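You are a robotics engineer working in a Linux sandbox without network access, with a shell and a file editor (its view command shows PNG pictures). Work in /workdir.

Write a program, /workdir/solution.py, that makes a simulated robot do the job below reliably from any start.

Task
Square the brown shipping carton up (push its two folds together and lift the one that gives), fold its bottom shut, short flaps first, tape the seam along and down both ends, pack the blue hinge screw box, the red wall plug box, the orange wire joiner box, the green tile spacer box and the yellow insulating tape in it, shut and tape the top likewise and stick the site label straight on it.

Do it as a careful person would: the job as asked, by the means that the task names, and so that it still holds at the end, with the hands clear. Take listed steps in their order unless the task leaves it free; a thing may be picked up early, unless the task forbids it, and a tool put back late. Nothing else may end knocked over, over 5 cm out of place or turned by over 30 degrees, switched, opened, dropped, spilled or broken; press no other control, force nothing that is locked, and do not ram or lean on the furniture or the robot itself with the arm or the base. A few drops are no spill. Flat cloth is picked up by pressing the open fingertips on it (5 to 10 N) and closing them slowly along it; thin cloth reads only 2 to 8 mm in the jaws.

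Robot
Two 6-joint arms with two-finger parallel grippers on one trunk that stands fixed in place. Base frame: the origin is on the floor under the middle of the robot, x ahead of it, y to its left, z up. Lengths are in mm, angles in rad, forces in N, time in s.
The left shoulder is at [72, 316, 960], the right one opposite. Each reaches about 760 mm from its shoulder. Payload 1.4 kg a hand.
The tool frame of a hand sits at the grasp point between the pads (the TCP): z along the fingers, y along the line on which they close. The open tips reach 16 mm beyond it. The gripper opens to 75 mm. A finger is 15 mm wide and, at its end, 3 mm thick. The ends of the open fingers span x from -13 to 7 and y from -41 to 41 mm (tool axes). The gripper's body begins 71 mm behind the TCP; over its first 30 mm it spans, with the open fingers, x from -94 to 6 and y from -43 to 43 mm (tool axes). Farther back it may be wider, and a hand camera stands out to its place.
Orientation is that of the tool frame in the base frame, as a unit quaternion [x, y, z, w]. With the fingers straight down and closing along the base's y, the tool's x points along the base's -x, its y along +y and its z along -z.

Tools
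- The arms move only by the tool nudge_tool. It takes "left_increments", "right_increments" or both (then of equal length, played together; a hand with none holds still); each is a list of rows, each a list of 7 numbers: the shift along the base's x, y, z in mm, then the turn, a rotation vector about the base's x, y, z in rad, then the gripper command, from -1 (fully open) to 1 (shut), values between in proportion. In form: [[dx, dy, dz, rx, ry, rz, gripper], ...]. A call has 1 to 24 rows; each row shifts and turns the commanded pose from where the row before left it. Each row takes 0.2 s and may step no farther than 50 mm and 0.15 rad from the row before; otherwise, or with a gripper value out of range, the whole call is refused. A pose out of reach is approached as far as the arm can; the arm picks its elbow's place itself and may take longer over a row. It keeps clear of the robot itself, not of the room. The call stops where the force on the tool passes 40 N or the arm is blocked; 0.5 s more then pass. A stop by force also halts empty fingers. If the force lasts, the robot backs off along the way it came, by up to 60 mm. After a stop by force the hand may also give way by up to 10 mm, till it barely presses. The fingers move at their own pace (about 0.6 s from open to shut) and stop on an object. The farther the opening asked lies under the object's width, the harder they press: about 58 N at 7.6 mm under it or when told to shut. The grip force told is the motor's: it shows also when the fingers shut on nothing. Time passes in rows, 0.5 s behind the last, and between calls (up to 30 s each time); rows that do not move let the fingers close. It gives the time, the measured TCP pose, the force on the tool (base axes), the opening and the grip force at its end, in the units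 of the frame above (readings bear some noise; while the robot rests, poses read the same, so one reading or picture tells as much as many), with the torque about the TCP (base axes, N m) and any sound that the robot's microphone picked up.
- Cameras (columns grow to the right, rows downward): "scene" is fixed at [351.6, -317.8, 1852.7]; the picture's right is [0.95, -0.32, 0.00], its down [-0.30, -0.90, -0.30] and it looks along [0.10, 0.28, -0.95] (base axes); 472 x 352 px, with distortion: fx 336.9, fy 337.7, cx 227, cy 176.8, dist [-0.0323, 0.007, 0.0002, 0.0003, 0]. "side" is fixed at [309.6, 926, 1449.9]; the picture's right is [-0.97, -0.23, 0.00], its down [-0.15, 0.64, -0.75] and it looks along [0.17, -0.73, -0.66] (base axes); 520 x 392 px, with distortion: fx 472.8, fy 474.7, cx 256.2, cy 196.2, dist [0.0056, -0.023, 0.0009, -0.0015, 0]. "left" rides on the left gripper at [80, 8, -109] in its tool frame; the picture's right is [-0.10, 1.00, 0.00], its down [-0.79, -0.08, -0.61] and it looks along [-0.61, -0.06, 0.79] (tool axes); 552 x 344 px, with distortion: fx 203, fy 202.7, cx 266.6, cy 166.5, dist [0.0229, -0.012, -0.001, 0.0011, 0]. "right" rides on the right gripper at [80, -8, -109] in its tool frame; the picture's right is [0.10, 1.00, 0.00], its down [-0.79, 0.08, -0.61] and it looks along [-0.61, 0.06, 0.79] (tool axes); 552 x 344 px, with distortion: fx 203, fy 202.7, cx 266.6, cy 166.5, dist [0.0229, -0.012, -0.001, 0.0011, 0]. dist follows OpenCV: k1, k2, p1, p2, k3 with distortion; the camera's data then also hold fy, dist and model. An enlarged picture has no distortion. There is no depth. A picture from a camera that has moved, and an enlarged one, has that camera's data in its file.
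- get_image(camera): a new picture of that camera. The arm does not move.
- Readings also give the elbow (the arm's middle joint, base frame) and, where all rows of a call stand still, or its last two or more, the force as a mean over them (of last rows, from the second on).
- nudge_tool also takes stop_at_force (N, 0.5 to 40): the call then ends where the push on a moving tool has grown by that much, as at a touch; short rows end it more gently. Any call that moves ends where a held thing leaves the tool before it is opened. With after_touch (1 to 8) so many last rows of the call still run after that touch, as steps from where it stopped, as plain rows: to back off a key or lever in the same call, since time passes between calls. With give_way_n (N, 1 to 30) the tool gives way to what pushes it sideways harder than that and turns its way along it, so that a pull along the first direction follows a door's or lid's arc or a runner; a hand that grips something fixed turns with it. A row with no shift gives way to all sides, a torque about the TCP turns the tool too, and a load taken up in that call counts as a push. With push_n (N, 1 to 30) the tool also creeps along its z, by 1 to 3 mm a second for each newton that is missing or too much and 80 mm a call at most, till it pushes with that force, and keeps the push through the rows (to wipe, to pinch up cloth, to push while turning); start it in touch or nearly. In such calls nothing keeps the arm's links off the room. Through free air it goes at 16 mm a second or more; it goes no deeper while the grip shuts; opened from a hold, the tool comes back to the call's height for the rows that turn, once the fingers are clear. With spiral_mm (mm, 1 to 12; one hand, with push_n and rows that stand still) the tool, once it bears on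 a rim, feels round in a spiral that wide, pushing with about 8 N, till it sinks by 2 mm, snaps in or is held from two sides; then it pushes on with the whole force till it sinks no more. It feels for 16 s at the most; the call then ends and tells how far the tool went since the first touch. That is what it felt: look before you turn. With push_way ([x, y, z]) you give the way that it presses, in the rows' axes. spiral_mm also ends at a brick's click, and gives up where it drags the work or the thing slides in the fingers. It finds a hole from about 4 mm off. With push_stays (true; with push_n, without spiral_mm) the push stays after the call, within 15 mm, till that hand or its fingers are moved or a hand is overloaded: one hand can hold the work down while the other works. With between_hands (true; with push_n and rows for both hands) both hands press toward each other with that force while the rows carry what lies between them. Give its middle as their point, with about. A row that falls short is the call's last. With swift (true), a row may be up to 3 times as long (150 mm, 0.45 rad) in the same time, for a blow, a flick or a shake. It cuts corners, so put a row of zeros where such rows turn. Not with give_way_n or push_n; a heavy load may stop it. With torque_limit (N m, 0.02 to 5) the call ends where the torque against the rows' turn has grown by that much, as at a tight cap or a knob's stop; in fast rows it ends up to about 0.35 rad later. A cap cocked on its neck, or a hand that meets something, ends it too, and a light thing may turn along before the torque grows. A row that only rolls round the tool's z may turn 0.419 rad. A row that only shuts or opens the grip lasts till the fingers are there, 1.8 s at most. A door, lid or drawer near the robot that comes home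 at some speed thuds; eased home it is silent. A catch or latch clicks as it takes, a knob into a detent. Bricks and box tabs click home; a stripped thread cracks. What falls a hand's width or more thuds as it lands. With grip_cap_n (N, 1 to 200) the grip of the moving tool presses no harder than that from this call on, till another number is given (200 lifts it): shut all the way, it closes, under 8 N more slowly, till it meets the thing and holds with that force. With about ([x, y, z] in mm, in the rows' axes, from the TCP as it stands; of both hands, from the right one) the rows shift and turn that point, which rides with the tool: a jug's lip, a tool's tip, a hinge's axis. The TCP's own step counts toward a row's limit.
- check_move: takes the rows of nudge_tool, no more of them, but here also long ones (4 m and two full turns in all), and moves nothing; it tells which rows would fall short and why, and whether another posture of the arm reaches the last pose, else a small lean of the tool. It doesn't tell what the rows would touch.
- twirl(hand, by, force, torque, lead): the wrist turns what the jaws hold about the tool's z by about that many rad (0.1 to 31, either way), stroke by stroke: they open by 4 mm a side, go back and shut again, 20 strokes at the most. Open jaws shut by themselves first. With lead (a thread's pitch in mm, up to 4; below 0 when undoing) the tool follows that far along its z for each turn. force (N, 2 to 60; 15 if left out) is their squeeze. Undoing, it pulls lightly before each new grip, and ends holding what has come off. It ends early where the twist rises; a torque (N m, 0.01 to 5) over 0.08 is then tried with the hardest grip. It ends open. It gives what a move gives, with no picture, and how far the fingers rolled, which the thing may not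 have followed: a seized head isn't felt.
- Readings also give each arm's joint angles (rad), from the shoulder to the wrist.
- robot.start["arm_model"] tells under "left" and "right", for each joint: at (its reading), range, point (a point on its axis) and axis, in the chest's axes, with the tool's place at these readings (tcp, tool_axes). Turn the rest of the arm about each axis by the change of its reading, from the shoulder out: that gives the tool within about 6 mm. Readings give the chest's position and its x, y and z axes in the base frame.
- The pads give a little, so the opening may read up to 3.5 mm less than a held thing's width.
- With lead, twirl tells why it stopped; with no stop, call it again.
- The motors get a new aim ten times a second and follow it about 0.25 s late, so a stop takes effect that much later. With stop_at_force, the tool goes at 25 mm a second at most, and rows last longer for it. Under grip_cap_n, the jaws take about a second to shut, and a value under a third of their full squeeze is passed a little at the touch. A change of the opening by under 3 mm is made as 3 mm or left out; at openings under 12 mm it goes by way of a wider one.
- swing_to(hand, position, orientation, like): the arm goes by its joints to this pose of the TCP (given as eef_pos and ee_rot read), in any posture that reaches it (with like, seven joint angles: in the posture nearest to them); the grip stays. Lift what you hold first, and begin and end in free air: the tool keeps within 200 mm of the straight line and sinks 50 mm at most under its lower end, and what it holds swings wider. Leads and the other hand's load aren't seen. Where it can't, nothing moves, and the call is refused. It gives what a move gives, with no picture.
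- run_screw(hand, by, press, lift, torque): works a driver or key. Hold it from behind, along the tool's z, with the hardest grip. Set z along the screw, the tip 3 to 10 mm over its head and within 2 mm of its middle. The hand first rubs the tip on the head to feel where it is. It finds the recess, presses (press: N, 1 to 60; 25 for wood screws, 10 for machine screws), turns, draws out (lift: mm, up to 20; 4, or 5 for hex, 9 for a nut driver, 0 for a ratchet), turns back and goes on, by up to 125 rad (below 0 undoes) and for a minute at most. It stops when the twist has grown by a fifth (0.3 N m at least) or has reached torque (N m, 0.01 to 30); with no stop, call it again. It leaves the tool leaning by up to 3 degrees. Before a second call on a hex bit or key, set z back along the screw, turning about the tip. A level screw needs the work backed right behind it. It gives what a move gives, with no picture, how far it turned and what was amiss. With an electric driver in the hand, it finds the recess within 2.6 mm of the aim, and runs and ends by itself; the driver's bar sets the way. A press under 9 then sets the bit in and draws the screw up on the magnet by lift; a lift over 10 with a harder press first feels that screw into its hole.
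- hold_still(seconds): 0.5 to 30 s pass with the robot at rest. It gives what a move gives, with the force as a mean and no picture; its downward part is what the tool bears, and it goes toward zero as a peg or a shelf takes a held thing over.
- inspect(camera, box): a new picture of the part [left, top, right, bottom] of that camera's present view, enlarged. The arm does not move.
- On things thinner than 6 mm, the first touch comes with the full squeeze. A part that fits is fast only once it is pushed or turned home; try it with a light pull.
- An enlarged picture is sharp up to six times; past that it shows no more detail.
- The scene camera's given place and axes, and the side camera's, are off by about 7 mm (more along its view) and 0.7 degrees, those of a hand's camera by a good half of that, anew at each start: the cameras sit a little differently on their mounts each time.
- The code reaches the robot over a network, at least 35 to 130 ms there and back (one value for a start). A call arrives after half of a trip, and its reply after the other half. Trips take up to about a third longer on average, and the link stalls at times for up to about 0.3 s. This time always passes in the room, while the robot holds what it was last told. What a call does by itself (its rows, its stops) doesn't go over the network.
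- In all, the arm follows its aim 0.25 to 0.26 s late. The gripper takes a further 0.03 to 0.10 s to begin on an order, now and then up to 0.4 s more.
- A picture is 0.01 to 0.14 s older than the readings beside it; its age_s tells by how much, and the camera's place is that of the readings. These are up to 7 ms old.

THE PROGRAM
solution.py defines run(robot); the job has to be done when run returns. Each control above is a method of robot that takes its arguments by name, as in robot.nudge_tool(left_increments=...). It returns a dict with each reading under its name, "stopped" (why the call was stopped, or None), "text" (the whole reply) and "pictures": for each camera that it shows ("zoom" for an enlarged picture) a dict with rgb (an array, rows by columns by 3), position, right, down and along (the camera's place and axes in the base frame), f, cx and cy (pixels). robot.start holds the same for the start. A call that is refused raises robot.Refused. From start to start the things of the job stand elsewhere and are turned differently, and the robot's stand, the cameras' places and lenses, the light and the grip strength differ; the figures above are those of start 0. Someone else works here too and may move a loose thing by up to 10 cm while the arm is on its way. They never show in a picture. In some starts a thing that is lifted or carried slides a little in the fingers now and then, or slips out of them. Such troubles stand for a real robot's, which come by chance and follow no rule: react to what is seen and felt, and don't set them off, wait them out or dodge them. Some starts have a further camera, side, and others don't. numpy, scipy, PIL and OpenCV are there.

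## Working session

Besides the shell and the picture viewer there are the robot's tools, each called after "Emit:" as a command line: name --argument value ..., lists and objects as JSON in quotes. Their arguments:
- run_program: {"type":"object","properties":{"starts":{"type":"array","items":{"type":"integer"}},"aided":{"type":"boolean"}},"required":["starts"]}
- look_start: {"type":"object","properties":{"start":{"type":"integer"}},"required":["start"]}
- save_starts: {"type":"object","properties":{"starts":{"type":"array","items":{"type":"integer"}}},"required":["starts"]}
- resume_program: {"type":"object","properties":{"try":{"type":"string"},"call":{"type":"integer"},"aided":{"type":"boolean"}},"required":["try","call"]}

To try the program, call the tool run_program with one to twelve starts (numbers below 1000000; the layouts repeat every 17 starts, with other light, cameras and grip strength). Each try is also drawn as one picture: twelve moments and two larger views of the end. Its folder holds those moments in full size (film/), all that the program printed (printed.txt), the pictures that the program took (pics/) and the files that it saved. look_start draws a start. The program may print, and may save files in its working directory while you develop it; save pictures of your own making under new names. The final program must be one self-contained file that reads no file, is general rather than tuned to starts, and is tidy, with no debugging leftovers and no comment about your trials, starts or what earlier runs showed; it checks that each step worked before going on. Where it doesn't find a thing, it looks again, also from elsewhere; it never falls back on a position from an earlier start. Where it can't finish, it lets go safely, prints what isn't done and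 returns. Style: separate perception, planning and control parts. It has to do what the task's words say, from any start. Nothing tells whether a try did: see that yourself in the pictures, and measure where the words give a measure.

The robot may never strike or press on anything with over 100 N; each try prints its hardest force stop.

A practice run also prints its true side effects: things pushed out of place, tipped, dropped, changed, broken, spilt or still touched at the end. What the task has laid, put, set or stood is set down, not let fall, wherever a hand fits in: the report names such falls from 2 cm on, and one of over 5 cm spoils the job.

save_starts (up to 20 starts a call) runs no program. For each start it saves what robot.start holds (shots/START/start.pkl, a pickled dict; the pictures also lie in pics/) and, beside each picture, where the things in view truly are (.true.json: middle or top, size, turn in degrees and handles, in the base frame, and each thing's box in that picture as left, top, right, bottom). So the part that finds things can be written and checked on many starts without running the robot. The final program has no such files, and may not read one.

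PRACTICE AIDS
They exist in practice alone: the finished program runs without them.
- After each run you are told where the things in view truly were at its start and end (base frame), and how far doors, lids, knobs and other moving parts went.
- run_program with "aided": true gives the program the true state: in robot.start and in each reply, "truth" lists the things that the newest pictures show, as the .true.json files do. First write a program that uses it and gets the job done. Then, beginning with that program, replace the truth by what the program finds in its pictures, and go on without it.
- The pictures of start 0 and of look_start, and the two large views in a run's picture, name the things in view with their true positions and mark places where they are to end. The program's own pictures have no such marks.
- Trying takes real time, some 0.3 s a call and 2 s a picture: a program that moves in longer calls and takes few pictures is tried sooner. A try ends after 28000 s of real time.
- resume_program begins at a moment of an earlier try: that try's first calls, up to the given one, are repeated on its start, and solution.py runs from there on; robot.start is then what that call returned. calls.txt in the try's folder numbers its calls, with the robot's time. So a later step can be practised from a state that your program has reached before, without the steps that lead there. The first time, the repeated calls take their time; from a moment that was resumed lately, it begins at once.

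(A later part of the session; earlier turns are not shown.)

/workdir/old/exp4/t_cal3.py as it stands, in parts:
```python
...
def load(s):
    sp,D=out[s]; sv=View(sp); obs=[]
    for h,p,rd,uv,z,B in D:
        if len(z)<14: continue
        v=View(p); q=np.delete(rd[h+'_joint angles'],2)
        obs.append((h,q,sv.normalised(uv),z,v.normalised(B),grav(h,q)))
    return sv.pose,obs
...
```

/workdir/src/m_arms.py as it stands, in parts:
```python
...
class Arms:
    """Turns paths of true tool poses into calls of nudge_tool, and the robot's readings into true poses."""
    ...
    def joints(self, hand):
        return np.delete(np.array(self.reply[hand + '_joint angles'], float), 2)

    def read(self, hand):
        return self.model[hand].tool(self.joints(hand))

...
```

```bash
cd /workdir; sed -n 260,470p src/p_steps.py; cat src/q_run.py
```

```text
        arms.grip({'right': 0})
        w.travel('right', on_far_flap(K, start, 25))
        w.expect(shut)
        arms.go('right', on_far_flap(K, start, press=3), step=8)
    arms.go('right', [on_far_flap(K, 78, press=6), on_far_flap(K, 90, press=14)], step=10)
    w.suppose(shut.with_flaps({NEAR: carton.upper[NEAR], FAR: 90}))
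    start = max(0, carton.upper[NEAR])
    arms.grip({'left': 0})
    w.travel('left', on_near_flap(K, start, 22))
    arms.go('left', on_near_flap(K, start), step=8)
    arms.go('left', [on_near_flap(K, angle, press=5) for angle in np.linspace(start, 90, 13)[1:]], step=15)
    arms.move({'left': [on_near_flap(K, 90), on_near_flap(K, 70, 8), on_near_flap(K, 50, 25)],
               'right': [on_far_flap(K, 90), on_far_flap(K, 70, 8), on_far_flap(K, 50, 25)]}, step=15)
    w.suppose(shut)


def long_flaps_folded(w):
    return min(w.carton().upper[:2]) > 40


# ======================================================================================
# CONTROL: taping
# ======================================================================================
def note_gun_held(w, held):
    w.gun_held, w.room.gun = held, None
    w.arms.load['right'] = Load(placed(GUN_BALLS, held), GUN_WEIGHT, held * GUN_MASS_CENTRE)


def take_gun(w):
    """Takes the gun lightly by the end of its handle and lifts it till it hangs; then grips it hard."""
    arms, room = w.arms, w.room
    arms.grip({'right': 75})
    for _ in range(3):
        aimed = room.gun
        w.travel('right', gun_grip(aimed).moved(130 * Z))
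        found = find_gun(w.eyes.chart('right', aimed * vec(60, 0, 0), 260))
        require(found.misfit < 2 * WELL_SEEN, 'the tape gun is not where it was')
        room.gun = found.pose
        if norm(room.gun.p - aimed.p) < 20:
            break
    gun = room.gun
    w.gun_home = w.gun_home or gun
    arms.grip({'right': 42})
    arms.go('right', [gun_grip(gun).moved(50 * Z), gun_grip(gun)], step=14)
    arms.settle('right', gun_grip(gun), 1.5)
    arms.grip({'right': 0}, cap=9, rows=4)
    require(16 < arms.width('right') < 27, "the tape gun's handle is not between the fingers")
    arms.go('right', hoisting_gun(gun), step=12, turn=3.5)
    arms.grip({'right': 0}, cap=200, rows=3)
    note_gun_held(w, HANGING_GUN)


def gun_in_hand(w):
    return w.arms.load['right'] is not None and 16 < w.arms.width('right') < 27


def roll(w, K, *stations, step=12.0, azimuth=0.0):
    """Takes the gun's roller through stations (y, z, lean, force)."""
    w.arms.go('right', [rolling(K, w.gun_held, *station, azimuth=azimuth) for station in stations], step=step)


def rest_gun(w):
    w.travel('right', Pose((470, -400, 1085), heading(2)))


def tape_right_half(w):
    """The left hand presses the flaps shut while the gun runs along the seam to the right and down that end."""
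    arms, carton = w.arms, w.carton()
    K, shut, down = carton.pose, carton.but(upper=FOLDED), -6.5 * Z
    arms.grip({'left': PALM_OPENING})
    w.travel('left', palm(K, 38, 85, -45, 85))
    w.expect(shut)
    arms.go('left', [palm(K, 38, 85, -45, height, -press * Z) for height, press in ((50, 3), (25, 7), (0, 15))], step=12)
    w.suppose(shut)
    w.travel('right', rolling(K, w.gun_held, 28, TOP + 35, 50))
    roll(w, K, (28, TOP + 12, 50, down))
    roll(w, K, (-110, TOP + 12, 55, down))
    roll(w, K, (-110, TOP + 20, 58), (-END - 20, TOP + 12, 62), (-END - 18, TOP - 20, 65))
    roll(w, K, (-END - 12, TOP - 20, 65, 6 * Y))
    roll(w, K, (-END - 12, TOP - 55, 65, 6 * Y), step=8)
    roll(w, K, (-END - 16, TOP - 55, 65), (-END - 70, TOP - 40, 45), (-END - 90, TOP + 70, 30), step=25)
    arms.go('left', [palm(K, 38, 85, -45, 0, -4 * Z), palm(K, 38, 85, -45, 60)], step=20)
    rest_gun(w)


def tape_left_half(w):
    """The left hand anchors the carton while the gun runs up the left end and on along the seam."""
    arms, K, down = w.arms, w.carton().pose, -7 * Z
    arms.grip({'left': PALM_OPENING})
    w.travel('left', palm(K, -42, -55, -15, 30))
    arms.go('left', palm(K, -42, -55, -15, 0, -20 * Z), step=15)
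    w.travel('right', rolling(K, w.gun_held, END + 35, TOP - 46, 3, azimuth=5))
    arms.go('left', palm(K, -42, -55, -15, 0, vec(0, 3.5, -20)))
    roll(w, K, (END + 12, TOP - 48, 3, -6.5 * Y), azimuth=5)
    roll(w, K, (END + 12, TOP - 16, 3, -6.5 * Y), step=8, azimuth=5)
    roll(w, K, (END + 20, TOP - 16, 8), (END + 18, TOP + 20, 18), (112, TOP + 22, 25), azimuth=8)
    roll(w, K, (112, TOP + 12, 25, down), azimuth=8)
    roll(w, K, (15, TOP + 12, 25, down), azimuth=8)
    roll(w, K, (15, TOP + 45, 25), (-190, TOP + 60, 25), step=25)
    arms.go('left', [palm(K, -42, -55, -15, 0, -3 * Z), palm(K, -42, -55, -15, 40)], step=20)
    rest_gun(w)


def taped(w, hand):
    return False


def put_gun_back(w):
    """Stands the gun on its toe, loosens the grip and lets it swing back till it lies where it was taken."""
    arms, home, held = w.arms, w.gun_home, w.gun_held
    w.travel('right', Pose(*[getattr(lowering_gun(home, held, 68, 60), name) for name in 'pR']))
    arms.load['right'], w.room.gun = None, home
    arms.go('right', lowering_gun(home, held, 68), step=10)
    arms.grip({'right': 0}, cap=9, rows=3)
    arms.go('right', [lowering_gun(home, held, angle, borne=1.8 if angle else 0) for angle in (60, 52, 44, 36, 28, 20, 12, 5, 0)],
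            step=14, turn=5)
    arms.grip({'right': 42})
    arms.shift('right', 90 * Z)


def gun_put_back(w):
    return w.arms.load['right'] is None


# ======================================================================================
# CONTROL: packing
# ======================================================================================
def sight_goods(w, goods):
    """Hovers over a thing and looks at it, till it is where it was expected."""
    arms, room = w.arms, w.room
    arms.grip({'left': 75})
    for _ in range(4):
        plan, aimed = plan_packing(arms.model['left'], room, goods, slot_pose(room, goods)), room.goods[goods]
        w.travel('left', plan.pick.backed(120))
        chart = w.eyes.chart('left', aimed.p, 200)
        found = find_goods(chart, goods)
        require(found.misfit < 2 * WELL_SEEN, 'the %s is not where it was' % goods.name)
        room.goods[goods] = found.pose
        if norm(found.pose.p - aimed.p) < 25:
            return


def pack(w, goods):
    arms, room, width = w.arms, w.room, goods.size[1]
    w.carton()
    sight_goods(w, goods)
    slot = slot_pose(room, goods)
    plan = plan_packing(arms.model['left'], room, goods, slot)
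    arms.grip({'left': min(75, width + 20)})
    w.travel('left', plan.pick.backed(50))
    arms.go('left', plan.pick, step=12)
    arms.settle('left', plan.pick, 1.5)
    arms.grip({'left': 0}, cap=14, rows=5)
    require(abs(arms.width('left') - width) < 7, 'the %s is not between the fingers' % goods.name)
    del room.goods[goods]
    arms.load['left'] = Load(placed(goods_balls(goods), plan.grip.inv()), 1.0, plan.grip.inv().p)
    arms.go('left', plan.pick.moved(55 * Z).backed(10), step=15)
    way = w.space('left').way_up(plan.place.moved(4 * Z), 185)
    w.travel('left', way[-1])
    arms.go('left', way[-2::-1] + [plan.place], step=16)
    arms.load['left'], room.goods[goods] = None, slot
    arms.grip({'left': width + SPARE})
    arms.go('left', way, step=20, loose=True)


def packed(w, goods):
    return goods in w.room.goods and np.all(np.abs(w.room.carton.pose.inv() * w.room.goods[goods].p) < (INNER_W, INNER_L, TOP))


# ======================================================================================
# CONTROL: the label
# ======================================================================================
def stick_label(w):
    """Peels the label off by its free end, lays it on the carton and presses it on."""
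    arms, feeder = w.arms, w.room.feeder
    K = w.carton().pose
    place = label_place(K)
    pitch, azimuth = max(itertools.product((18, 25, 35, 45), (20, 30, 40, 10)), key=lambda way: min(0.1, arms.model['right'].margin(
        [on_label_end(feeder, LABEL_GRIP, z, way[1], way[0], back) for z, back in ((0, 35), (0, 0), (110, 0))] +
        [on_label_end(place, x, z, way[1], way[0]) for x, z in ((-27, 90), (-40, 9), (-120, 40))])))
    arms.grip({'left': 0, 'right': 30})
    before = on_label_end(feeder, LABEL_GRIP, 0, azimuth, pitch, 35)
    w.travel('right', before)
    arms.settle('right', before)
    arms.shift('right', 35 * before.R[:, 2], step=10)
    arms.grip({'right': 0}, cap=20, rows=4)
    arms.go('right', on_label_end(feeder, LABEL_GRIP, 110, azimuth, pitch), step=8)
    arms.load['right'] = Load(vec(0, 0, 50, 65)[None], 0.0, TIP)
    over = on_label_end(place, LABEL_GRIP + 15, 90, azimuth, pitch)
    w.travel('right', over)
    arms.settle('right', over)
    offset = arms.goal['right'].p - over.p
    arms.load['right'] = None
    arms.go('right', [on_label_end(place, LABEL_GRIP + x, z, azimuth, pitch).moved(offset) for x, z in ((15, 55), (7, 38), (2, 20), (0, 9))], step=8)

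    def dab(*spots):
        arms.go('left', [on_label(place, x, y, z, press) for x, y in spots for z, press in ((20, 0), (2, 6), (2, 6), (20, 0))], step=15)

    w.travel('left', on_label(place, 45, 0, 40))
    dab((45, 0), (25, 0))
    arms.go('left', [on_label(place, 5, 0, 20), on_label(place, 5, 0, 2, 10)], step=15)
    arms.grip({'right': 14}, rows=3)
    arms.go('right', [on_label_end(place, x, z, azimuth, pitch) for x, z in ((-55, 14), (-100, 14), (-120, 40))], step=6, loose=True)
    arms.go('left', on_label(place, 5, 0, 20))
    dab((-12, 0), (-30, 0), (-48, 0))
    arms.go('left', on_label(place, -48, 0, 60))


def labelled(w):
    return False


# ======================================================================================
# CONTROL: the job
# ======================================================================================
Step = collections.namedtuple('Step', 'name act done')


def for_one(name, act, done, which):
    return Step(name, lambda w: act(w, which), lambda w: done(w, which))


def closing(end):
    """The steps that fold and tape one end of the carton."""
    placing = Step('setting the carton in place', put_on_site, on_site)
    return [placing, for_one("folding the %s's left flap" % end, fold_short_flap, short_flap_folded, 'left'),
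            placing, for_one("folding the %s's right flap" % end, fold_short_flap, short_flap_folded, 'right'),
            placing, Step("folding the %s's long flaps" % end, fold_long_flaps, long_flaps_folded),
            placing, Step('taking the tape gun', take_gun, gun_in_hand),
            Step("taping the %s's right half" % end, tape_right_half, lambda w: taped(w, 'right')),
            Step("taping the %s's left half" % end, tape_left_half, lambda w: taped(w, 'left')),
            Step('putting the tape gun back', put_gun_back, gun_put_back)]


STEPS = [Step('finding the things', look_round, things_found),
         Step('sliding the flat carton within reach', slide_flat_carton, flat_carton_placed),
         Step('squaring the carton up', square_up, squared),
         Step('standing it bottom up', stand_up, standing),
         *closing('bottom'),
         Step('laying it down', swing_over, swung_over),
         Step('standing it upright', stand_up, standing),
         Step('setting the carton in place', put_on_site, on_site),
         *(for_one('packing the ' + goods.name, pack, packed, goods) for goods in GOODS),
         *closing('top'),
         Step('sticking the label on', stick_label, labelled)]


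def recover(w):
    w.arms.grip({hand: min(75, w.arms.width(hand) + 15) for hand in HANDS if not w.arms.load[hand]})
    w.stand_back()


def carry_out(w, step, tries=3):
    """Does a step unless it is done, checks it, and tries again where it did not work."""
    complaint = 'it did not work'
    for attempt in range(tries + 1):
        try:
            if step.done(w):
                return
            if attempt < tries:
                step.act(w)
        except Trouble as trouble:
            complaint = str(trouble)
            recover(w)
    raise Trouble(complaint)


def run(robot):
    w = Work(robot)
    for index, step in enumerate(STEPS):
        try:
            carry_out(w, step)
        except Trouble as trouble:
            print('Gave up at %s: %s.' % (step.name, trouble))
            print('Not done: %s.' % '; '.join(dict.fromkeys(step.name for step in STEPS[index:])))
            return
    w.stand_back()
```

```bash
cd /workdir; cat dry.py; cat old/src4/z_dev.py; cat exp/offline.py; cat lg; cat sheet.py; ls exp runs | head -100
```

```text
#!/usr/bin/env python3
"""dry.py [layouts] [-v] [-s first last] [-e seed]: kinematic dry run of the whole job with perfect sight"""
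import sys,glob,pickle,time,traceback
for f in sorted(glob.glob('/workdir/src/[a-y]_*.py')): exec(compile(open(f).read(),f,'exec'))
np.set_printoptions(precision=0,suppress=True,linewidth=200)
LAY=pickle.load(open('/workdir/old/lay.pkl','rb')); V='-v' in sys.argv
def opt(k,n): 
    if k not in sys.argv: return None
    i=sys.argv.index(k); v=sys.argv[i+1:i+1+n]; del sys.argv[i:i+1+n]; return v
RANGE=opt('-s',2); SEED=opt('-e',1); EXTRA=opt('-x',1)
def get(L,word):
    for k,v in L.items():
        if word in k and v is not None and len(v): return np.array(v if np.ndim(v)==1 else v[0],float)
def furnish(room,n):
    L=LAY[n]; c=get(L,'carton'); room.carton=Carton(c[0],c[1],c[2]+90,True,FLAT,UP,UP)
    for g in GOODS: v=get(L,g.name); room.goods[g]=level_pose(v[0],v[1],TABLE_Z+g.size[2]/2,v[2])
    v=get(L,'gun'); v=vec(c[0]+24,c[1]-391,2) if v is None else v; room.gun=level_pose(v[0],v[1],GUN_Z,v[2])*Pose((-90,-17,0))
    v=get(L,'label'); room.feeder=level_pose(v[0],v[1],LABEL_Z,v[2]+90)
    v=get(L,'board'); room.board=level_pose(v[0],v[1],TABLE_Z,v[2])
class Fake:
    def __init__(s):
        s.P={h:ideal_arm(h,PARKED)[2] for h in HANDS}; s.W={h:75 for h in HANDS}; s.t=0; s.n=0; s.start=s.reply(); s.notes=[]
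        s.start['pictures']=pickle.load(open('/workdir/shots/8/start.pkl','rb'))['pictures']
    def reply(s):
        r=dict(stopped=None,text='',time_s=s.t)
        for h in HANDS:
            q=ideal_joints(h,s.P[h]); r[h+'_eef_pos']=s.P[h].p; r[h+'_ee_rot']=Rotation.from_matrix(s.P[h].R).as_quat(); r[h+'_joint angles']=np.insert(q,2,0); r[h+'_grip_width']=s.W[h]
        return r
    def nudge_tool(s,**k):
        s.n+=1
        for h in HANDS:
            for row in k.get(h+'_increments',[]):
                assert norm(row[:3])<=50 and norm(row[3:6])<=0.15,row
                s.P[h]=Pose(s.P[h].p+row[:3],exp_rot(row[3:6])@s.P[h].R); s.W[h]=(1-row[6])*37.5; n=len(k[h+'_increments'])
        s.t+=0.5+0.2*n; return s.reply()
def require(c,why): pass
FOUND={}
def find_gun(ch): return Sighting(W.room.gun,0)
def find_goods(ch,g): return Sighting(W.room.goods[g],0)
Eyes.chart=lambda *a,**k:None
Eyes.carton=lambda s,g:g[0]
_move=Arms.move
def move(s,goals,**k):
    fr=sys._getframe(1)
    while fr.f_code.co_name in('go','shift','settle','travel','roll','stand_back','dab'): tr=fr.f_code.co_name; fr=fr.f_back
    where='%s:%d'%(fr.f_code.co_name,fr.f_lineno); before=dict(s.goal); _move(s,goals,**k); out=[]
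    G={h:g if isinstance(g,list) else [g] for h,g in goals.items()}; worst=collections.defaultdict(lambda:999)
    inside=[g for g in W.room.goods if packed(W,g)]
    others=Obstacles(W.room.boxes(without=('carton',*inside)+(('gun',) if 'gun' in where else ())+((CUR,) if 'pack' in where else ()))+TRUNK); tab=Obstacles([TABLE]); car=Obstacles(W.room.carton.boxes())
    for i in range(max(map(len,G.values()))):
        B={}
        for h in HANDS:
            P=G[h][min(i,len(G[h])-1)] if h in G else s.goal[h]; q=s.model[h].joints(P); B[h]=s.model[h].balls(q,s.outline(h))
            if h in G:
                m=joint_margin(q); qa=ideal_joints(h,s.aim_for(h,P))
                if 100*m<worst[h[0]+'m']: worst[h[0]+'m']=100*m; jj=np.argmin(np.minimum(q-JOINT_LOW,JOINT_HIGH-q))+1; FOUND[h[0]+'m']=jj
                for key,O in(('o',others),('t',tab),('c',car)): worst[h[0]+key]=min(worst[h[0]+key],O.clearance(B[h]))
        worst['gap']=min(worst['gap'],gap_between(B['left'],B['right']))
    lim=dict(m=4,o=5,t=-3,c=-6,p=8)
    bad=['%s %.0f'%(k+(str(FOUND[k]) if k[-1]=='m' else ''),v) for k,v in worst.items() if V or v<lim[k[-1]]]
    if bad: NOTES.append(where+' '+' '.join(bad))
Arms.move=move
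if EXTRA: exec(open(EXTRA[0]).read())
ALL=collections.defaultdict(list)
for n in [int(a) for a in sys.argv[1:] if a.isdigit()] or range(17):
    f=Fake(); W=Work(f); furnish(W.room,n); W.carton_seen_at=0; NOTES=[]; t0=time.time()
    if SEED:
        rng=np.random.default_rng(int(SEED[0])+n)
        for h in HANDS:
            e=rng.normal(size=15)*ARM_DOUBT; W.arms.model[h]=Arm(h,e[:6],e[6:9],e[9:12])
    for i,step in enumerate(STEPS):
        if i==0 or RANGE and not int(RANGE[0])<=i<=int(RANGE[1]): continue
        CUR=next((g for g in GOODS if g.name in step.name),None)
        try:
            if not step.done(W): step.act(W)
        except Exception as e:
            NOTES.append('FAIL %s: %s'%(step.name,traceback.format_exc()[-400:] if not isinstance(e,Trouble) else e)); 
            if not CUR: break
            W.arms.load['left']=None; W.room.goods[CUR]=slot_pose(W.room,CUR)
        ALL[n]+=['%d %s'%(i,x) for x in NOTES]; NOTES=[]
    ALL[n]+=NOTES
    print('== layout',n,'calls',f.n,'robot %.0f s'%f.t,'cpu %.0f'%(time.time()-t0)); print('\n'.join(ALL[n]))


# ---- development helpers (never part of the final program) ----
import json, pickle, traceback
np.set_printoptions(precision=1, suppress=True, linewidth=200)
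_LOG = open('log.txt', 'w')
def log(*a):
    print(*a, file=_LOG); _LOG.flush()

class Spy:
    """Wraps the robot, logging each call and keeping the newest truth."""
    def __init__(self, robot):
        self._r = robot; self.start = robot.start; self.Refused = robot.Refused
        self.n = 0; self.truth = {}; self.shots = 0; self.last = robot.start; self.hist = []; self.cams = dict(robot.start.get('pictures', {}))
        self._take(robot.start)
    def _take(self, r):
        for t in r.get('truth', []):
            self.truth[t['name'].replace('brown shipping ', '')] = dict(t, n=self.n)
    def __getattr__(self, name):
        f = getattr(self._r, name)
        def call(**kw):
            r = f(**kw); self.n += 1; self._take(r)
            self.hist.append((self.n, name, kw, {k: v for k, v in r.items() if k != 'pictures'}))
            if 'left_eef_pos' in r:
                self.last = r
                extra = [l for l in r['text'].split('\n') if not l.startswith(('left_', 'right_', 'chest', 'time_s')) and 'joints allow' not in l]
                s = ''
                for h in ('left', 'right'):
                    s += ' %s %s F%s w%.1f' % (h[0].upper(), np.array(r[h + '_eef_pos']), np.array(r.get(h + '_mean force', r[h + '_wrist_force'])), r[h + '_grip_width'])
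                log('  #%d t%.0f %s%s' % (self.n, r['time_s'], name[:5], s), *extra)
            return r
        return call
    def cam(self, name):
        if name not in self.cams: self.cams[name] = self.get_image(camera=name)['pictures'][name]
        return self.cams[name]
    def dump(self):
        pickle.dump(self.hist, open('hist.pkl', 'wb'))
    def carton(self, tag=''):
        s = []
        for k, t in sorted(self.truth.items()):
            if t['n'] != self.n: continue
            if k == 'carton': s.insert(0, 'carton %s yaw %s tilt %s' % (t['centre'], t['yaw'], t['tilt']))
            elif 'now' in t: s.append('%s=%g' % (''.join(w[0] for w in k.split()[1:]), t['now']))
        log('CARTON', tag, ' '.join(s))
    def snap(self, name, cam='scene', at=None, size=500):
        """Picture of a camera; with `at`, enlarged round that point to show `size` mm."""
        if at is None:
            p = self.get_image(camera=cam)['pictures'][cam]
        else:
            c = self.cam(cam) if cam in ('scene', 'side') else self.get_image(camera=cam)['pictures'][cam]; h, w = c['rgb'].shape[:2]
            d = np.array(at, float) - c['position']; z = d @ c['along']
            u = c['cx'] + c['f'] * (d @ c['right']) / z; v = c['cy'] + c['f'] * (d @ c['down']) / z
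            a = min(c['f'] * size / z / 2, w / 2 - 1); b = a * h / w
            u = np.clip(u, a, w - a); v = np.clip(v, b, h - b)
            p = self.inspect(camera=cam, box=[int(u - a), int(v - b), int(u + a), int(v + b)])['pictures']['zoom']
        self.shots += 1
        cv2.imwrite('s%03d_%s_%s.png' % (self.shots, name, cam), p['rgb'][..., ::-1])
        pickle.dump((p, {k: v for k, v in self.last.items() if k != 'pictures'}, dict(self.truth)), open('s%03d_%s_%s.pkl' % (self.shots, name, cam), 'wb'))
        return p

def dev_run(robot, body):
    spy = Spy(robot)
    try:
        body(spy)
    except Exception:
        log(traceback.format_exc()); print(traceback.format_exc().splitlines()[-1])
    spy.dump()

def resume(r, run, call):
    """Arms with the aims that they had after that call of an earlier try."""
    import glob
    A = Arms(r)
    H = pickle.load(open(glob.glob('/workdir/runs/%03d_*/hist.pkl' % run)[0], 'rb'))
    base = H[0][1] if H[0][0] == 0 else None
    if base is None:
        st = pickle.load(open('/workdir/shots/8/start.pkl', 'rb'))
        base = ({h: (np.array(st[h + '_eef_pos']), Rotation.from_quat(st[h + '_ee_rot']).as_matrix()) for h in HANDS}, {h: -1 for h in HANDS})
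    aim = {h: Pose(*base[0][h]) for h in HANDS}; grip = dict(base[1])
    for e in H:
        if e[0] == 0 or e[0] > call: continue
        n, name, kw, rep = e
        for h in HANDS:
            rows = kw.get(h + '_increments', []) if name == 'nudge_tool' else []
            for row in rows:
                aim[h] = Pose(aim[h].p + row[:3], exp_rot(row[3:6]) @ aim[h].R); grip[h] = row[6]
            if rows and (rep['stopped'] or h + ' hand out of reach' in rep['text']):
                aim[h] = Pose(rep[h + '_eef_pos'], Rotation.from_quat(rep[h + '_ee_rot']).as_matrix())
    A.aim, A.grip = aim, grip
    r.hist = [e for e in H if e[0] <= call]; r.n = call
    return A

def fresh(r):
    A = Arms(r)
    r.hist.append((0, ({h: (A.aim[h].p, A.aim[h].R) for h in HANDS}, dict(A.grip))))
    return A
import glob,pickle,json,sys,os
for f in sorted(glob.glob('/workdir/src/[a-y]_*.py')): exec(compile(open(f).read(),f,'exec'))
np.set_printoptions(precision=1,suppress=True,linewidth=200)
def start(s): return pickle.load(open(f'/workdir/shots/{s}/start.pkl','rb'))
def truth(s):
    T={}
    for f in glob.glob(f'/workdir/shots/{s}/pics/*.true.json'):
        for t in json.load(open(f))['things']: T[t['name'].replace('brown shipping ','')]=t
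    return T
def rundir(n): return glob.glob('/workdir/runs/%03d_*'%n)[0]
def bright(im): return (255*np.clip(im*min(2.5,230/np.percentile(im,99.5))/255,0,1)**0.8).astype(np.uint8)
def grid(ims,cols):
    ims=list(ims)
    while len(ims)%cols: ims.append(ims[0]*0)
    return np.vstack([np.hstack(ims[i:i+cols]) for i in range(0,len(ims),cols)])
def show(im,name='a'): cv2.imwrite(f'/workdir/v/{name}.png',im[...,::-1] if im.ndim==3 else im)
def snaps(n,pat=''):
    return [pickle.load(open(f,'rb')) for f in sorted(glob.glob(rundir(n)+'/s[0-9]*%s*.pkl'%pat))]
def rpose(rd,h): return Pose(rd[h+'_eef_pos'],Rotation.from_quat(rd[h+'_ee_rot']).as_matrix())
def draw_balls(im,v,B,k=1,col=(0,255,0)):
    uv=v.project(B[:,:3]); d=(v.pose.inv()*B[:,:3])[:,2]
    for (a,b),dd,r in zip(uv,d,B[:,3]):
        if dd>10: cv2.circle(im,(int((a+.5)*k),int((b+.5)*k)),max(1,int(k*r*v.K[0,0]/dd)),col,1)

def snaps2(n,s,pat=''):
    return [pickle.load(open(f,'rb')) for f in sorted(glob.glob('/workdir/runs/%03d_start%d/s[0-9]*%s*.pkl'%(n,s,pat)))]
def draw_boxes(v,boxes,hidden=None,k=2,col=(0,255,0),im=None):
    if im is None: im=cv2.resize(bright(v.rgb),None,fx=k,fy=k,interpolation=cv2.INTER_CUBIC)
    P=box_edges(boxes,14); ok=in_sight(v.pose.p,P[:,2],boxes,hidden)
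    for u in (v.project(P[ok,2])+.5)*k-.5: cv2.circle(im,(int(u[0]*8),int(u[1]*8)),8,col,-1,cv2.LINE_AA,3)
    return im
#!/bin/bash
d=$(ls -d /workdir/runs/* | sort -V | tail -1); [ -n "$1" ] && [ "$1" != - ] && d=$(ls -d /workdir/runs/$(printf %03d $1)_*)
cat $d/log.txt | sed 's/  */ /g; s/\[ /[/g'
#!/usr/bin/env python3
# usage: sheet.py [run|-] [pattern] [cols] [width] -> v/a.png, contact sheet of the snaps of a run
import sys,glob,cv2,numpy as np,os,re
a=sys.argv[1:]+[None]*4
runs=sorted(glob.glob('/workdir/runs/*'),key=lambda s:int(os.path.basename(s).split('_')[0]))
run=runs[-1] if a[0] in(None,'-') else [r for r in runs if int(os.path.basename(r).split('_')[0])==int(a[0])][0]
fs=[f for f in sorted(glob.glob(run+'/s[0-9]*.png')) if re.search(a[1] or '.',os.path.basename(f))]
cols=int(a[2] or 3); W=int(a[3] or 520); H=W*3//4
ims=[]
for f in fs:
    im=cv2.imread(f); k=min(W/im.shape[1],H/im.shape[0]); im=cv2.resize(im,None,fx=k,fy=k,interpolation=cv2.INTER_CUBIC if k>1 else cv2.INTER_AREA)
    g=min(2.0,230/np.percentile(im,99.5)); im=(255*np.clip(im*g/255,0,1)**0.8).astype(np.uint8)
    o=np.zeros((H,W,3),np.uint8); o[:im.shape[0],:im.shape[1]]=im[:H,:W]
    cv2.putText(o,os.path.basename(f)[1:-4],(4,14),0,0.5,(0,255,255),1); ims.append(o)
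while len(ims)%cols: ims.append(ims[0]*0)
cv2.imwrite('/workdir/v/a.png',np.vstack([np.hstack(ims[i:i+cols]) for i in range(0,len(ims),cols)]))
print(run,len(fs))
exp:
offline.py
t_cal.py

runs:
002_start8
003_start8
004_start8
005_start8
006_start8
007_start8
008_start8
009_start8
010_start8
011_start8
012_start8
013_start8
014_start8
015_start8
016_start8
017_start8
018_start8
019_start8
020_start8
021_start8
022_start8
023_start8
024_start8
025_start8
026_start8
027_start8
028_start8
029_start8
030_start8
031_start8
032_start8
033_start8
034_start8
035_start8
036_start8
037_start8
038_start8
039_start8
040_start8
041_start8
042_start8
043_start8
044_start8
045_start8
046_start8
047_start8
048_start8
049_start8
050_start8
051_start8
052_start8
053_start8
054_start8
055_start8
056_start8
057_start13
057_start2
057_start3
057_start8
```

```bash
cd /workdir; python3 - <<'E'
s=open('dry.py').read()
s=s.replace("Arms.move=move\n","Arms.move=move\n_joints=Arms.joints\nArms.joints=lambda s,h: s.model[h].joints(s.goal[h]) if hasattr(s,'goal') else _joints(s,h)\n")
open('dry.py','w').write(s)
E
time ./dry.py 8 0 6 2>&1 | head -150
```

```text
== layout 8 calls 278 robot 705 s cpu 21
2 square_up:107 ro 1
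2 square_up:108 ro -2
3 stand_up:138 lm6 -7
9 fold_long_flaps:247 rc -14
9 fold_long_flaps:270 lc -13
9 fold_long_flaps:271 lc -13
11 take_gun:303 ro 1
13 tape_left_half:351 rm3 -13
13 tape_left_half:353 rm3 4
13 tape_left_half:354 rm3 -13 rc -14
16 stand_up:138 lm6 -2
20 sight_goods:393 lm4 -14
20 pack:409 lm3 -13
20 pack:410 lm3 -13
20 pack:411 lm3 -13
20 pack:411 lm3 -13
20 pack:411 lm3 -13
20 pack:416 lm3 -13
20 pack:418 lm3 -10
21 sight_goods:393 lm4 -8
21 pack:409 lm4 2
28 fold_long_flaps:247 rc -14
28 fold_long_flaps:270 lc -13
28 fold_long_flaps:271 lc -13
30 take_gun:303 ro 1
== layout 0 calls 288 robot 738 s cpu 26
2 square_up:107 ro -8
2 square_up:108 ro -11
3 stand_up:132 lm3 -2
3 stand_up:138 lm6 -7
9 fold_long_flaps:247 rc -14
9 fold_long_flaps:270 lc -13
9 fold_long_flaps:271 lc -13
11 take_gun:303 ro 1
12 rest_gun:322 ro -3
13 tape_left_half:351 rm3 -13
13 tape_left_half:353 rm3 4
13 tape_left_half:354 rm3 -13 rc -14
13 rest_gun:322 ro -3
16 stand_up:138 lm6 -2
20 sight_goods:393 lm3 -13
20 pack:409 lm3 -13 lo 3
20 pack:410 lm3 -13 lo -10
20 pack:411 lm3 -13 lo -10
20 pack:411 lm3 -13 lo -10
20 pack:411 lm3 -13 lo -10
20 pack:416 lm3 -13 lo -0
20 pack:418 lm3 -11
22 pack:410 lt -3
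22 pack:416 lm3 -5
22 pack:418 lm3 -2
28 fold_long_flaps:247 rc -14
28 fold_long_flaps:270 lc -13
28 fold_long_flaps:271 lc -13
30 take_gun:303 ro 1
31 rest_gun:322 ro -4
32 rest_gun:322 ro -3
== layout 6 calls 284 robot 733 s cpu 26
2 square_up:107 ro -18
2 square_up:108 ro -21
2 square_up:114 ro -0
3 stand_up:138 lm6 -7
9 fold_long_flaps:247 rc -14
9 fold_long_flaps:270 lc -13
9 fold_long_flaps:271 lc -13
13 tape_left_half:351 rm3 -13
13 tape_left_half:353 rm3 4
13 tape_left_half:354 rm3 -13 rc -14
16 stand_up:138 lm6 -2
21 sight_goods:393 lm4 -4
22 sight_goods:393 lm4 -19
22 pack:409 lm4 -7
22 pack:416 lm4 4
28 fold_long_flaps:247 rc -14
28 fold_long_flaps:270 lc -13
28 fold_long_flaps:271 lc -13
34 stick_label:442 ro -7
34 stick_label:444 ro -7
real	1m14.125s
user	1m13.707s
sys	0m0.156s
```

```bash
cd /workdir; cat old/exp4/c1.py; cat exp/t_cal.py; python3 - <<'E'
import pickle,numpy as np
np.set_printoptions(precision=0,suppress=True,linewidth=200)
L=pickle.load(open('old/lay.pkl','rb'))
for n in range(17):
    print(n,{k.split()[0]+k.split()[-1][:3]:(np.array(v).round().tolist() if v is not None else None) for k,v in L[n].items()})
E
```

```text
def parkq(h): return vec(-1.45,-0.15,1.75,1.45,math.pi/2,0)
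def tile(r,name,box):
    p=r.inspect(camera='scene',box=[int(b) for b in box])['pictures']['zoom']; r.shots+=1
    pickle.dump((p,{k:v for k,v in r.last.items() if k!='pictures'},dict(r.truth)),open('s%03d_%s_scene.pkl'%(r.shots,name),'wb'))
def body(r):
    A=fresh(r); boxes=[Box(Pose((500,0,780)),(700,1400,90)),Box(Pose((800,0,900)),(400,1400,400))]
    for h in HANDS: travel(A,h,arm_frames(h,parkq(h))[4],boxes)
    v=View(r.get_image(camera='scene')['pictures']['scene']); r.snap('whole')
    for x in (350,650):
        for y in (400,0,-400):
            uv=v.project(np.array([[x+a,y+b,740] for a in(-170,170) for b in(-215,215)])); c=(uv.min(0)+uv.max(0))/2
            w=max(np.ptp(uv[:,0]),np.ptp(uv[:,1])*472/352)/2; s=vec(w,w*352/472); c=np.clip(c,s,vec(472,352)-s)
            tile(r,'tile',[*(c-s),*(c+s)])
    rng=np.random.default_rng(3)
    for h in HANDS:
        S=Space(h,hand_balls(0),boxes); n=0; A.set_grip(**{h:SHUT})
        while n<14:
            R=fwd(rng.uniform(15,95),SIDE[h]*rng.uniform(-100,20))@rot(Z,rng.uniform(-3,3))
            T=Pose((rng.uniform(330,520),SIDE[h]*rng.uniform(-80,380),rng.uniform(860,980)),R)
            if (R@vec(-.61,0,.79))[2]>-0.45 or not S.fits(T,0.15,20): continue
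            try: travel(A,h,T,boxes)
            except Blocked: continue
            n+=1; r.snap('p',h); r.snap('tip'+h,'scene',A.read(h)*TIP,200)
        travel(A,h,arm_frames(h,parkq(h))[4],boxes)
exec(open('/workdir/exp/offline.py').read())
import time
TC=pickle.load(open('/workdir/old/truecams.pkl','rb'))
for s in (8,3,13,2):
    t0=time.time()
    views=[View(p[0]) for p in snaps2(57,s,'whole')+snaps2(57,s,'tile')]; T=truth(s)
    ch=Chart(views,(150,-750),(1000,650),TABLE_Z)
    c,share=fit_carton(views,guess_flat_carton(Chart(views,(170,-450),(750,400),753.5)),None,8)
    M=Marks(views,c); shots={}; mounts={}
    for h in HANDS:
        mounts[h]=find_mount(h,[View(start(s)['pictures'][h])]); shots[h]=[]
        for p,rd,tr in snaps2(57,s,'p_'+h):
            q=np.delete(rd[h+'_joint angles'],2); sh=M.shot(View(p,Arm(h).tool(q)*mounts[h]),q)
            if sh: shots[h].append(sh)
    t1=time.time()
    cam,arms,mis=calibrate(views[0].pose,mounts,shots)
    print(s,'shots',[[len(x.marks) for x in shots[h]] for h in HANDS],'misfit %.2f'%mis,'t %.0f %.0f'%(t1-t0,time.time()-t1),'share %.2f'%share)
    for h in HANDS: print('   ',h,arms[h].zeros*1000,np.mean([arms[h].tool(x.q).p-ideal_arm(h,x.q)[2].p for x in shots[h]],0))
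    views=[v.seen_from(cam) for v in views]; ch=Chart(views,(150,-750),(1000,650),TABLE_Z)
    c,share=fit_carton(views,c,None,20); print('    carton',vec(c.x,c.y,c.yaw)-(*T['carton']['centre'][:2],T['carton']['yaw']+90),'%.2f'%share,'cam err',cam.p-TC[s][0])
    for g in GOODS:
        f=find_goods(ch,g); print('    ',g.name[:5],f.pose and (f.pose.p-T[g.name]['centre']),'%.1f'%f.misfit,end='')
    print(); f=find_gun(ch); print('    gun',f.pose and (f.pose.p,f.pose.yaw),f.misfit,T.get('red tape gun',{}).get('handles'))
    f=find_board(ch); print('    board',f.pose and (f.pose.p,f.pose.yaw),f.misfit)
0 {'cartoncar': [520.0, 100.0, -90.0], 'bluebox': [398.0, 312.0, 68.0], 'redbox': [418.0, 500.0, -6.0], 'orangebox': [703.0, 355.0, -160.0], 'greenbox': [525.0, 311.0, -90.0], 'yellowtap': [632.0, 482.0, -110.0], 'gungun': [544.0, -291.0, 2.0], 'labellab': [440.0, -415.0, -90.0], 'boardboa': [817.0, -8.0, -0.0, 436.0]}
1 {'cartoncar': [470.0, 50.0, -90.0], 'bluebox': [350.0, 421.0, -91.0], 'redbox': [390.0, 245.0, -2.0], 'orangebox': [492.0, 441.0, -33.0], 'greenbox': [606.0, 247.0, 48.0], 'yellowtap': [635.0, 362.0, -11.0], 'gungun': None, 'labellab': [390.0, -465.0, -90.0], 'boardboa': [765.0, -58.0, 0.0, 440.0]}
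2 {'cartoncar': [465.0, 7.0, -100.0], 'bluebox': [430.0, 344.0, 139.0], 'redbox': [298.0, 207.0, 111.0], 'orangebox': [410.0, 226.0, 11.0], 'greenbox': [541.0, 203.0, -175.0], 'yellowtap': [597.0, 290.0, 1.0], 'gungun': [428.0, -359.0, -7.0], 'labellab': [363.0, -529.0, -84.0], 'boardboa': [611.0, -156.0, -2.0, 434.0]}
3 {'cartoncar': [405.0, -25.0, -73.0], 'bluebox': [632.0, 261.0, 175.0], 'redbox': [317.0, 290.0, 79.0], 'orangebox': [415.0, 285.0, -32.0], 'greenbox': [428.0, 180.0, 72.0], 'yellowtap': [676.0, 352.0, 29.0], 'gungun': [530.0, -385.0, 10.0], 'labellab': [512.0, -556.0, -129.0], 'boardboa': [665.0, -65.0, 12.0, 421.0]}
4 {'cartoncar': [499.0, 107.0, -83.0], 'bluebox': [369.0, 295.0, 110.0], 'redbox': [479.0, 466.0, 114.0], 'orangebox': [537.0, 361.0, -15.0], 'greenbox': [357.0, 452.0, -69.0], 'yellowtap': [637.0, 421.0, -110.0], 'gungun': [564.0, -235.0, -2.0], 'labellab': [427.0, -442.0, -72.0], 'boardboa': [690.0, 98.0, 6.0, 425.0]}
5 {'cartoncar': [370.0, 0.0, -90.0], 'bluebox': [293.0, 357.0, 36.0], 'redbox': [255.0, 186.0, 117.0], 'orangebox': [459.0, 380.0, -22.0], 'greenbox': [366.0, 179.0, -135.0], 'yellowtap': [540.0, 229.0, -3.0], 'gungun': [394.0, -391.0, 2.0], 'labellab': [290.0, -515.0, -90.0], 'boardboa': [670.0, -102.0, 0.0, 441.0]}
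6 {'cartoncar': [381.0, 43.0, -83.0], 'bluebox': [375.0, 400.0, -103.0], 'redbox': [339.0, 281.0, -111.0], 'orangebox': [573.0, 176.0, 96.0], 'greenbox': [454.0, 230.0, 12.0], 'yellowtap': [524.0, 382.0, 116.0], 'gungun': None, 'labellab': [334.0, -505.0, -113.0], 'boardboa': [695.0, -1.0, -11.0, 431.0]}
7 {'cartoncar': [463.0, 18.0, -107.0], 'bluebox': [353.0, 405.0, 166.0], 'redbox': [424.0, 232.0, -176.0], 'orangebox': [457.0, 330.0, 107.0], 'greenbox': [617.0, 207.0, -137.0], 'yellowtap': [557.0, 375.0, -154.0], 'gungun': [496.0, -359.0, -5.0], 'labellab': [349.0, -523.0, -104.0], 'boardboa': [701.0, -69.0, 4.0, 436.0]}
8 {'cartoncar': [470.0, 0.0, -90.0], 'bluebox': [334.0, 324.0, 128.0], 'redbox': [338.0, 191.0, 36.0], 'orangebox': [647.0, 234.0, 154.0], 'greenbox': [455.0, 246.0, -9.0], 'yellowtap': [480.0, 332.0, 23.0], 'gungun': [494.0, -391.0, 2.0], 'labellab': [390.0, -515.0, -90.0], 'boardboa': [759.0, -106.0, 0.0, 435.0]}
9 {'cartoncar': [437.0, 26.0, -83.0], 'bluebox': [430.0, 354.0, 91.0], 'redbox': [337.0, 292.0, -115.0], 'orangebox': [633.0, 298.0, 80.0], 'greenbox': [538.0, 265.0, 119.0], 'yellowtap': [641.0, 445.0, 59.0], 'gungun': [535.0, -323.0, -9.0], 'labellab': [450.0, -507.0, -78.0], 'boardboa': [718.0, -18.0, -0.0, 441.0]}
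10 {'cartoncar': [435.0, -18.0, -99.0], 'bluebox': [531.0, 406.0, 177.0], 'redbox': [316.0, 202.0, -4.0], 'orangebox': [426.0, 370.0, 85.0], 'greenbox': [559.0, 228.0, 108.0], 'yellowtap': [271.0, 311.0, -108.0], 'gungun': [390.0, -395.0, 0.0], 'labellab': [373.0, -533.0, -115.0], 'boardboa': [626.0, -134.0, 3.0, 413.0]}
11 {'cartoncar': [420.0, 0.0, -90.0], 'bluebox': [291.0, 390.0, -43.0], 'redbox': [340.0, 195.0, -2.0], 'orangebox': [301.0, 267.0, -178.0], 'greenbox': [478.0, 179.0, -174.0], 'yellowtap': [590.0, 227.0, 121.0], 'gungun': [444.0, -391.0, 2.0], 'labellab': [340.0, -515.0, -90.0], 'boardboa': [722.0, -111.0, 0.0, 435.0]}
12 {'cartoncar': [377.0, 121.0, -75.0], 'bluebox': [359.0, 471.0, 131.0], 'redbox': [513.0, 355.0, -79.0], 'orangebox': [508.0, 530.0, 128.0], 'greenbox': [638.0, 459.0, -112.0], 'yellowtap': [354.0, 373.0, 176.0], 'gungun': None, 'labellab': [490.0, -396.0, -81.0], 'boardboa': [775.0, 61.0, -0.0, 414.0]}
13 {'cartoncar': [370.0, 0.0, -90.0], 'bluebox': [246.0, 322.0, -175.0], 'redbox': [274.0, 216.0, -159.0], 'orangebox': [346.0, 375.0, 93.0], 'greenbox': [393.0, 260.0, -102.0], 'yellowtap': [517.0, 308.0, -164.0], 'gungun': None, 'labellab': [290.0, -515.0, -90.0], 'boardboa': [691.0, -99.0, -0.0, 443.0]}
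14 {'cartoncar': [393.0, -15.0, -82.0], 'bluebox': [431.0, 293.0, 123.0], 'redbox': [434.0, 170.0, -9.0], 'orangebox': [330.0, 293.0, 76.0], 'greenbox': [567.0, 261.0, -98.0], 'yellowtap': [699.0, 267.0, 84.0], 'gungun': None, 'labellab': [353.0, -528.0, -120.0], 'boardboa': [676.0, -50.0, 7.0, 443.0]}
15 {'cartoncar': [404.0, -20.0, -103.0], 'bluebox': [299.0, 359.0, 53.0], 'redbox': [407.0, 364.0, -74.0], 'orangebox': [536.0, 200.0, 97.0], 'greenbox': [339.0, 230.0, 58.0], 'yellowtap': [555.0, 367.0, -28.0], 'gungun': [523.0, -356.0, 0.0], 'labellab': [403.0, -553.0, -109.0], 'boardboa': [637.0, -38.0, 8.0, 427.0]}
16 {'cartoncar': [520.0, 50.0, -90.0], 'bluebox': [462.0, 410.0, 132.0], 'redbox': [440.0, 245.0, -2.0], 'orangebox': [567.0, 318.0, 176.0], 'greenbox': [672.0, 232.0, 41.0], 'yellowtap': [634.0, 423.0, -103.0], 'gungun': [544.0, -341.0, 2.0], 'labellab': [440.0, -465.0, -90.0], 'boardboa': [821.0, -51.0, 0.0, 440.0]}
```

```bash
cd /workdir; ls runs/057_start8 | head -60; cat runs/057_start8/calls.txt | head -10; python3 - <<'E'
import pickle,glob,json
H=pickle.load(open('/workdir/runs/056_start8/hist.pkl','rb'))
e=H[-1]; print(e[0],e[1]); r=e[3]
print(r['text'])
for t in r.get('truth',[]): print(t)
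E
```

```text
calls.txt
film
film.png
hist.pkl
log.txt
pics
printed.txt
s001_whole_scene.pkl
s001_whole_scene.png
s002_tile_scene.pkl
s003_tile_scene.pkl
s004_tile_scene.pkl
s005_tile_scene.pkl
s006_tile_scene.pkl
s007_tile_scene.pkl
s008_p_left.pkl
s008_p_left.png
s009_tipleft_scene.pkl
s009_tipleft_scene.png
s010_p_left.pkl
s010_p_left.png
s011_tipleft_scene.pkl
s011_tipleft_scene.png
s012_p_left.pkl
s012_p_left.png
s013_tipleft_scene.pkl
s013_tipleft_scene.png
s014_p_left.pkl
s014_p_left.png
s015_tipleft_scene.pkl
s015_tipleft_scene.png
s016_p_left.pkl
s016_p_left.png
s017_tipleft_scene.pkl
s017_tipleft_scene.png
s018_p_left.pkl
s018_p_left.png
s019_tipleft_scene.pkl
s019_tipleft_scene.png
s020_p_left.pkl
s020_p_left.png
s021_tipleft_scene.pkl
s021_tipleft_scene.png
s022_p_left.pkl
s022_p_left.png
s023_tipleft_scene.pkl
s023_tipleft_scene.png
s024_p_left.pkl
s024_p_left.png
s025_tipleft_scene.pkl
s025_tipleft_scene.png
s026_p_left.pkl
s026_p_left.png
s027_tipleft_scene.pkl
s027_tipleft_scene.png
s028_p_left.pkl
s028_p_left.png
s029_tipleft_scene.pkl
s029_tipleft_scene.png
s030_p_left.pkl
1 3.2 s nudge_tool
2 6.9 s nudge_tool
3 7.1 s get_image
4 7.2 s get_image
5 7.4 s inspect
6 7.5 s inspect
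7 7.7 s inspect
8 7.8 s inspect
9 8.0 s inspect
10 8.1 s inspect
349 inspect
4.09 times; it has an f, cx and cy of its own
{'name': 'brown shipping carton', 'centre': [354.0, -24.0, 876.0], 'size': [240.0, 101.0, 4.0], 'yaw': -90.0, 'tilt': 90, 'foot_top_z': [826.0, 927.0]}
{'name': 'blue hinge screw box', 'centre': [334.0, 324.0, 759.0], 'size': [90.0, 52.0, 38.0], 'yaw': 128.0, 'tilt': 0, 'foot_top_z': [740.0, 778.0]}
{'name': 'brown shipping carton inside', 'top': [441.0, -23.0, 921.0], 'size': [228.0, 158.0], 'yaw': -90.0}
{'name': 'red wall plug box', 'centre': [337.0, 193.0, 760.0], 'size': [95.0, 55.0, 40.0], 'yaw': 35.0, 'tilt': 0, 'foot_top_z': [740.0, 780.0]}
{'name': 'orange wire joiner box', 'centre': [647.0, 234.0, 758.0], 'size': [75.0, 48.0, 36.0], 'yaw': 154.0, 'tilt': 0, 'foot_top_z': [740.0, 776.0]}
{'name': 'green tile spacer box', 'centre': [455.0, 246.0, 757.0], 'size': [85.0, 54.0, 34.0], 'yaw': -9.0, 'tilt': 0, 'foot_top_z': [740.0, 774.0]}
{'name': 'yellow insulating tape', 'centre': [480.0, 332.0, 749.0], 'size': [56.0, 56.0, 19.0], 'yaw': 23.0, 'tilt': 0, 'foot_top_z': [740.0, 759.0]}
{'name': 'site label', 'centre': [425.0, -34.0, 929.0], 'size': [76.0, 114.0, 0.0], 'yaw': -24.0, 'tilt': 0, 'foot_top_z': [929.0, 929.0]}
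{'name': 'brown shipping carton left bottom flap', 'centre': [439.0, 52.0, 923.0], 'handles': [[465.0, 17.0, 923.0]], 'moves': 'turns', 'axis': [1.0, -0.03, 0.0], 'pivot': [440.0, 95.0, 923.0], 'now': 90.0, 'shut_open': [90.0, 0.0]}
{'name': 'brown shipping carton right bottom flap', 'centre': [443.0, -105.0, 923.0], 'handles': [[417.0, -70.0, 923.0]], 'moves': 'turns', 'axis': [-1.0, 0.03, 0.0], 'pivot': [442.0, -148.0, 923.0], 'now': 90.0, 'shut_open': [90.0, 0.0]}
{'name': 'brown shipping carton front bottom flap', 'centre': [398.0, -24.0, 927.0], 'handles': [[432.0, 16.0, 927.0]], 'moves': 'turns', 'axis': [-0.01, 1.0, 0.0], 'pivot': [354.0, -24.0, 927.0], 'now': 90.2, 'shut_open': [90.0, 0.0]}
{'name': 'brown shipping carton back bottom flap', 'centre': [485.0, -29.0, 927.0], 'handles': [[450.0, -69.0, 927.0]], 'moves': 'turns', 'axis': [0.01, -1.0, 0.0], 'pivot': [528.0, -29.0, 927.0], 'now': 90.1, 'shut_open': [90.0, 0.0]}
{'name': 'brown shipping carton right wall', 'centre': [442.0, -148.0, 876.0], 'moves': 'turns', 'axis': [0.0, 0.0, 1.0], 'pivot': [357.0, -144.0, 876.0], 'now': 87.7, 'shut_open': [90.0, 0.0]}
{'name': 'brown shipping carton left wall', 'centre': [440.0, 95.0, 876.0], 'moves': 'turns', 'axis': [0.0, 0.0, 1.0], 'pivot': [525.0, 91.0, 876.0], 'now': 87.7, 'shut_open': [90.0, 0.0]}
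{'name': 'brown shipping carton back wall', 'centre': [528.0, -29.0, 876.0], 'moves': 'turns', 'axis': [0.0, 0.0, 1.0], 'pivot': [527.0, -149.0, 876.0], 'now': 92.3, 'shut_open': [90.0, 0.0]}
{'name': 'brown shipping carton right top flap', 'centre': [442.0, -148.0, 787.0], 'handles': [[442.0, -148.0, 752.0]], 'moves': 'turns', 'axis': [1.0, -0.03, 0.0], 'pivot': [442.0, -148.0, 830.0], 'now': 0.0, 'shut_open': [90.0, 0.0]}
```

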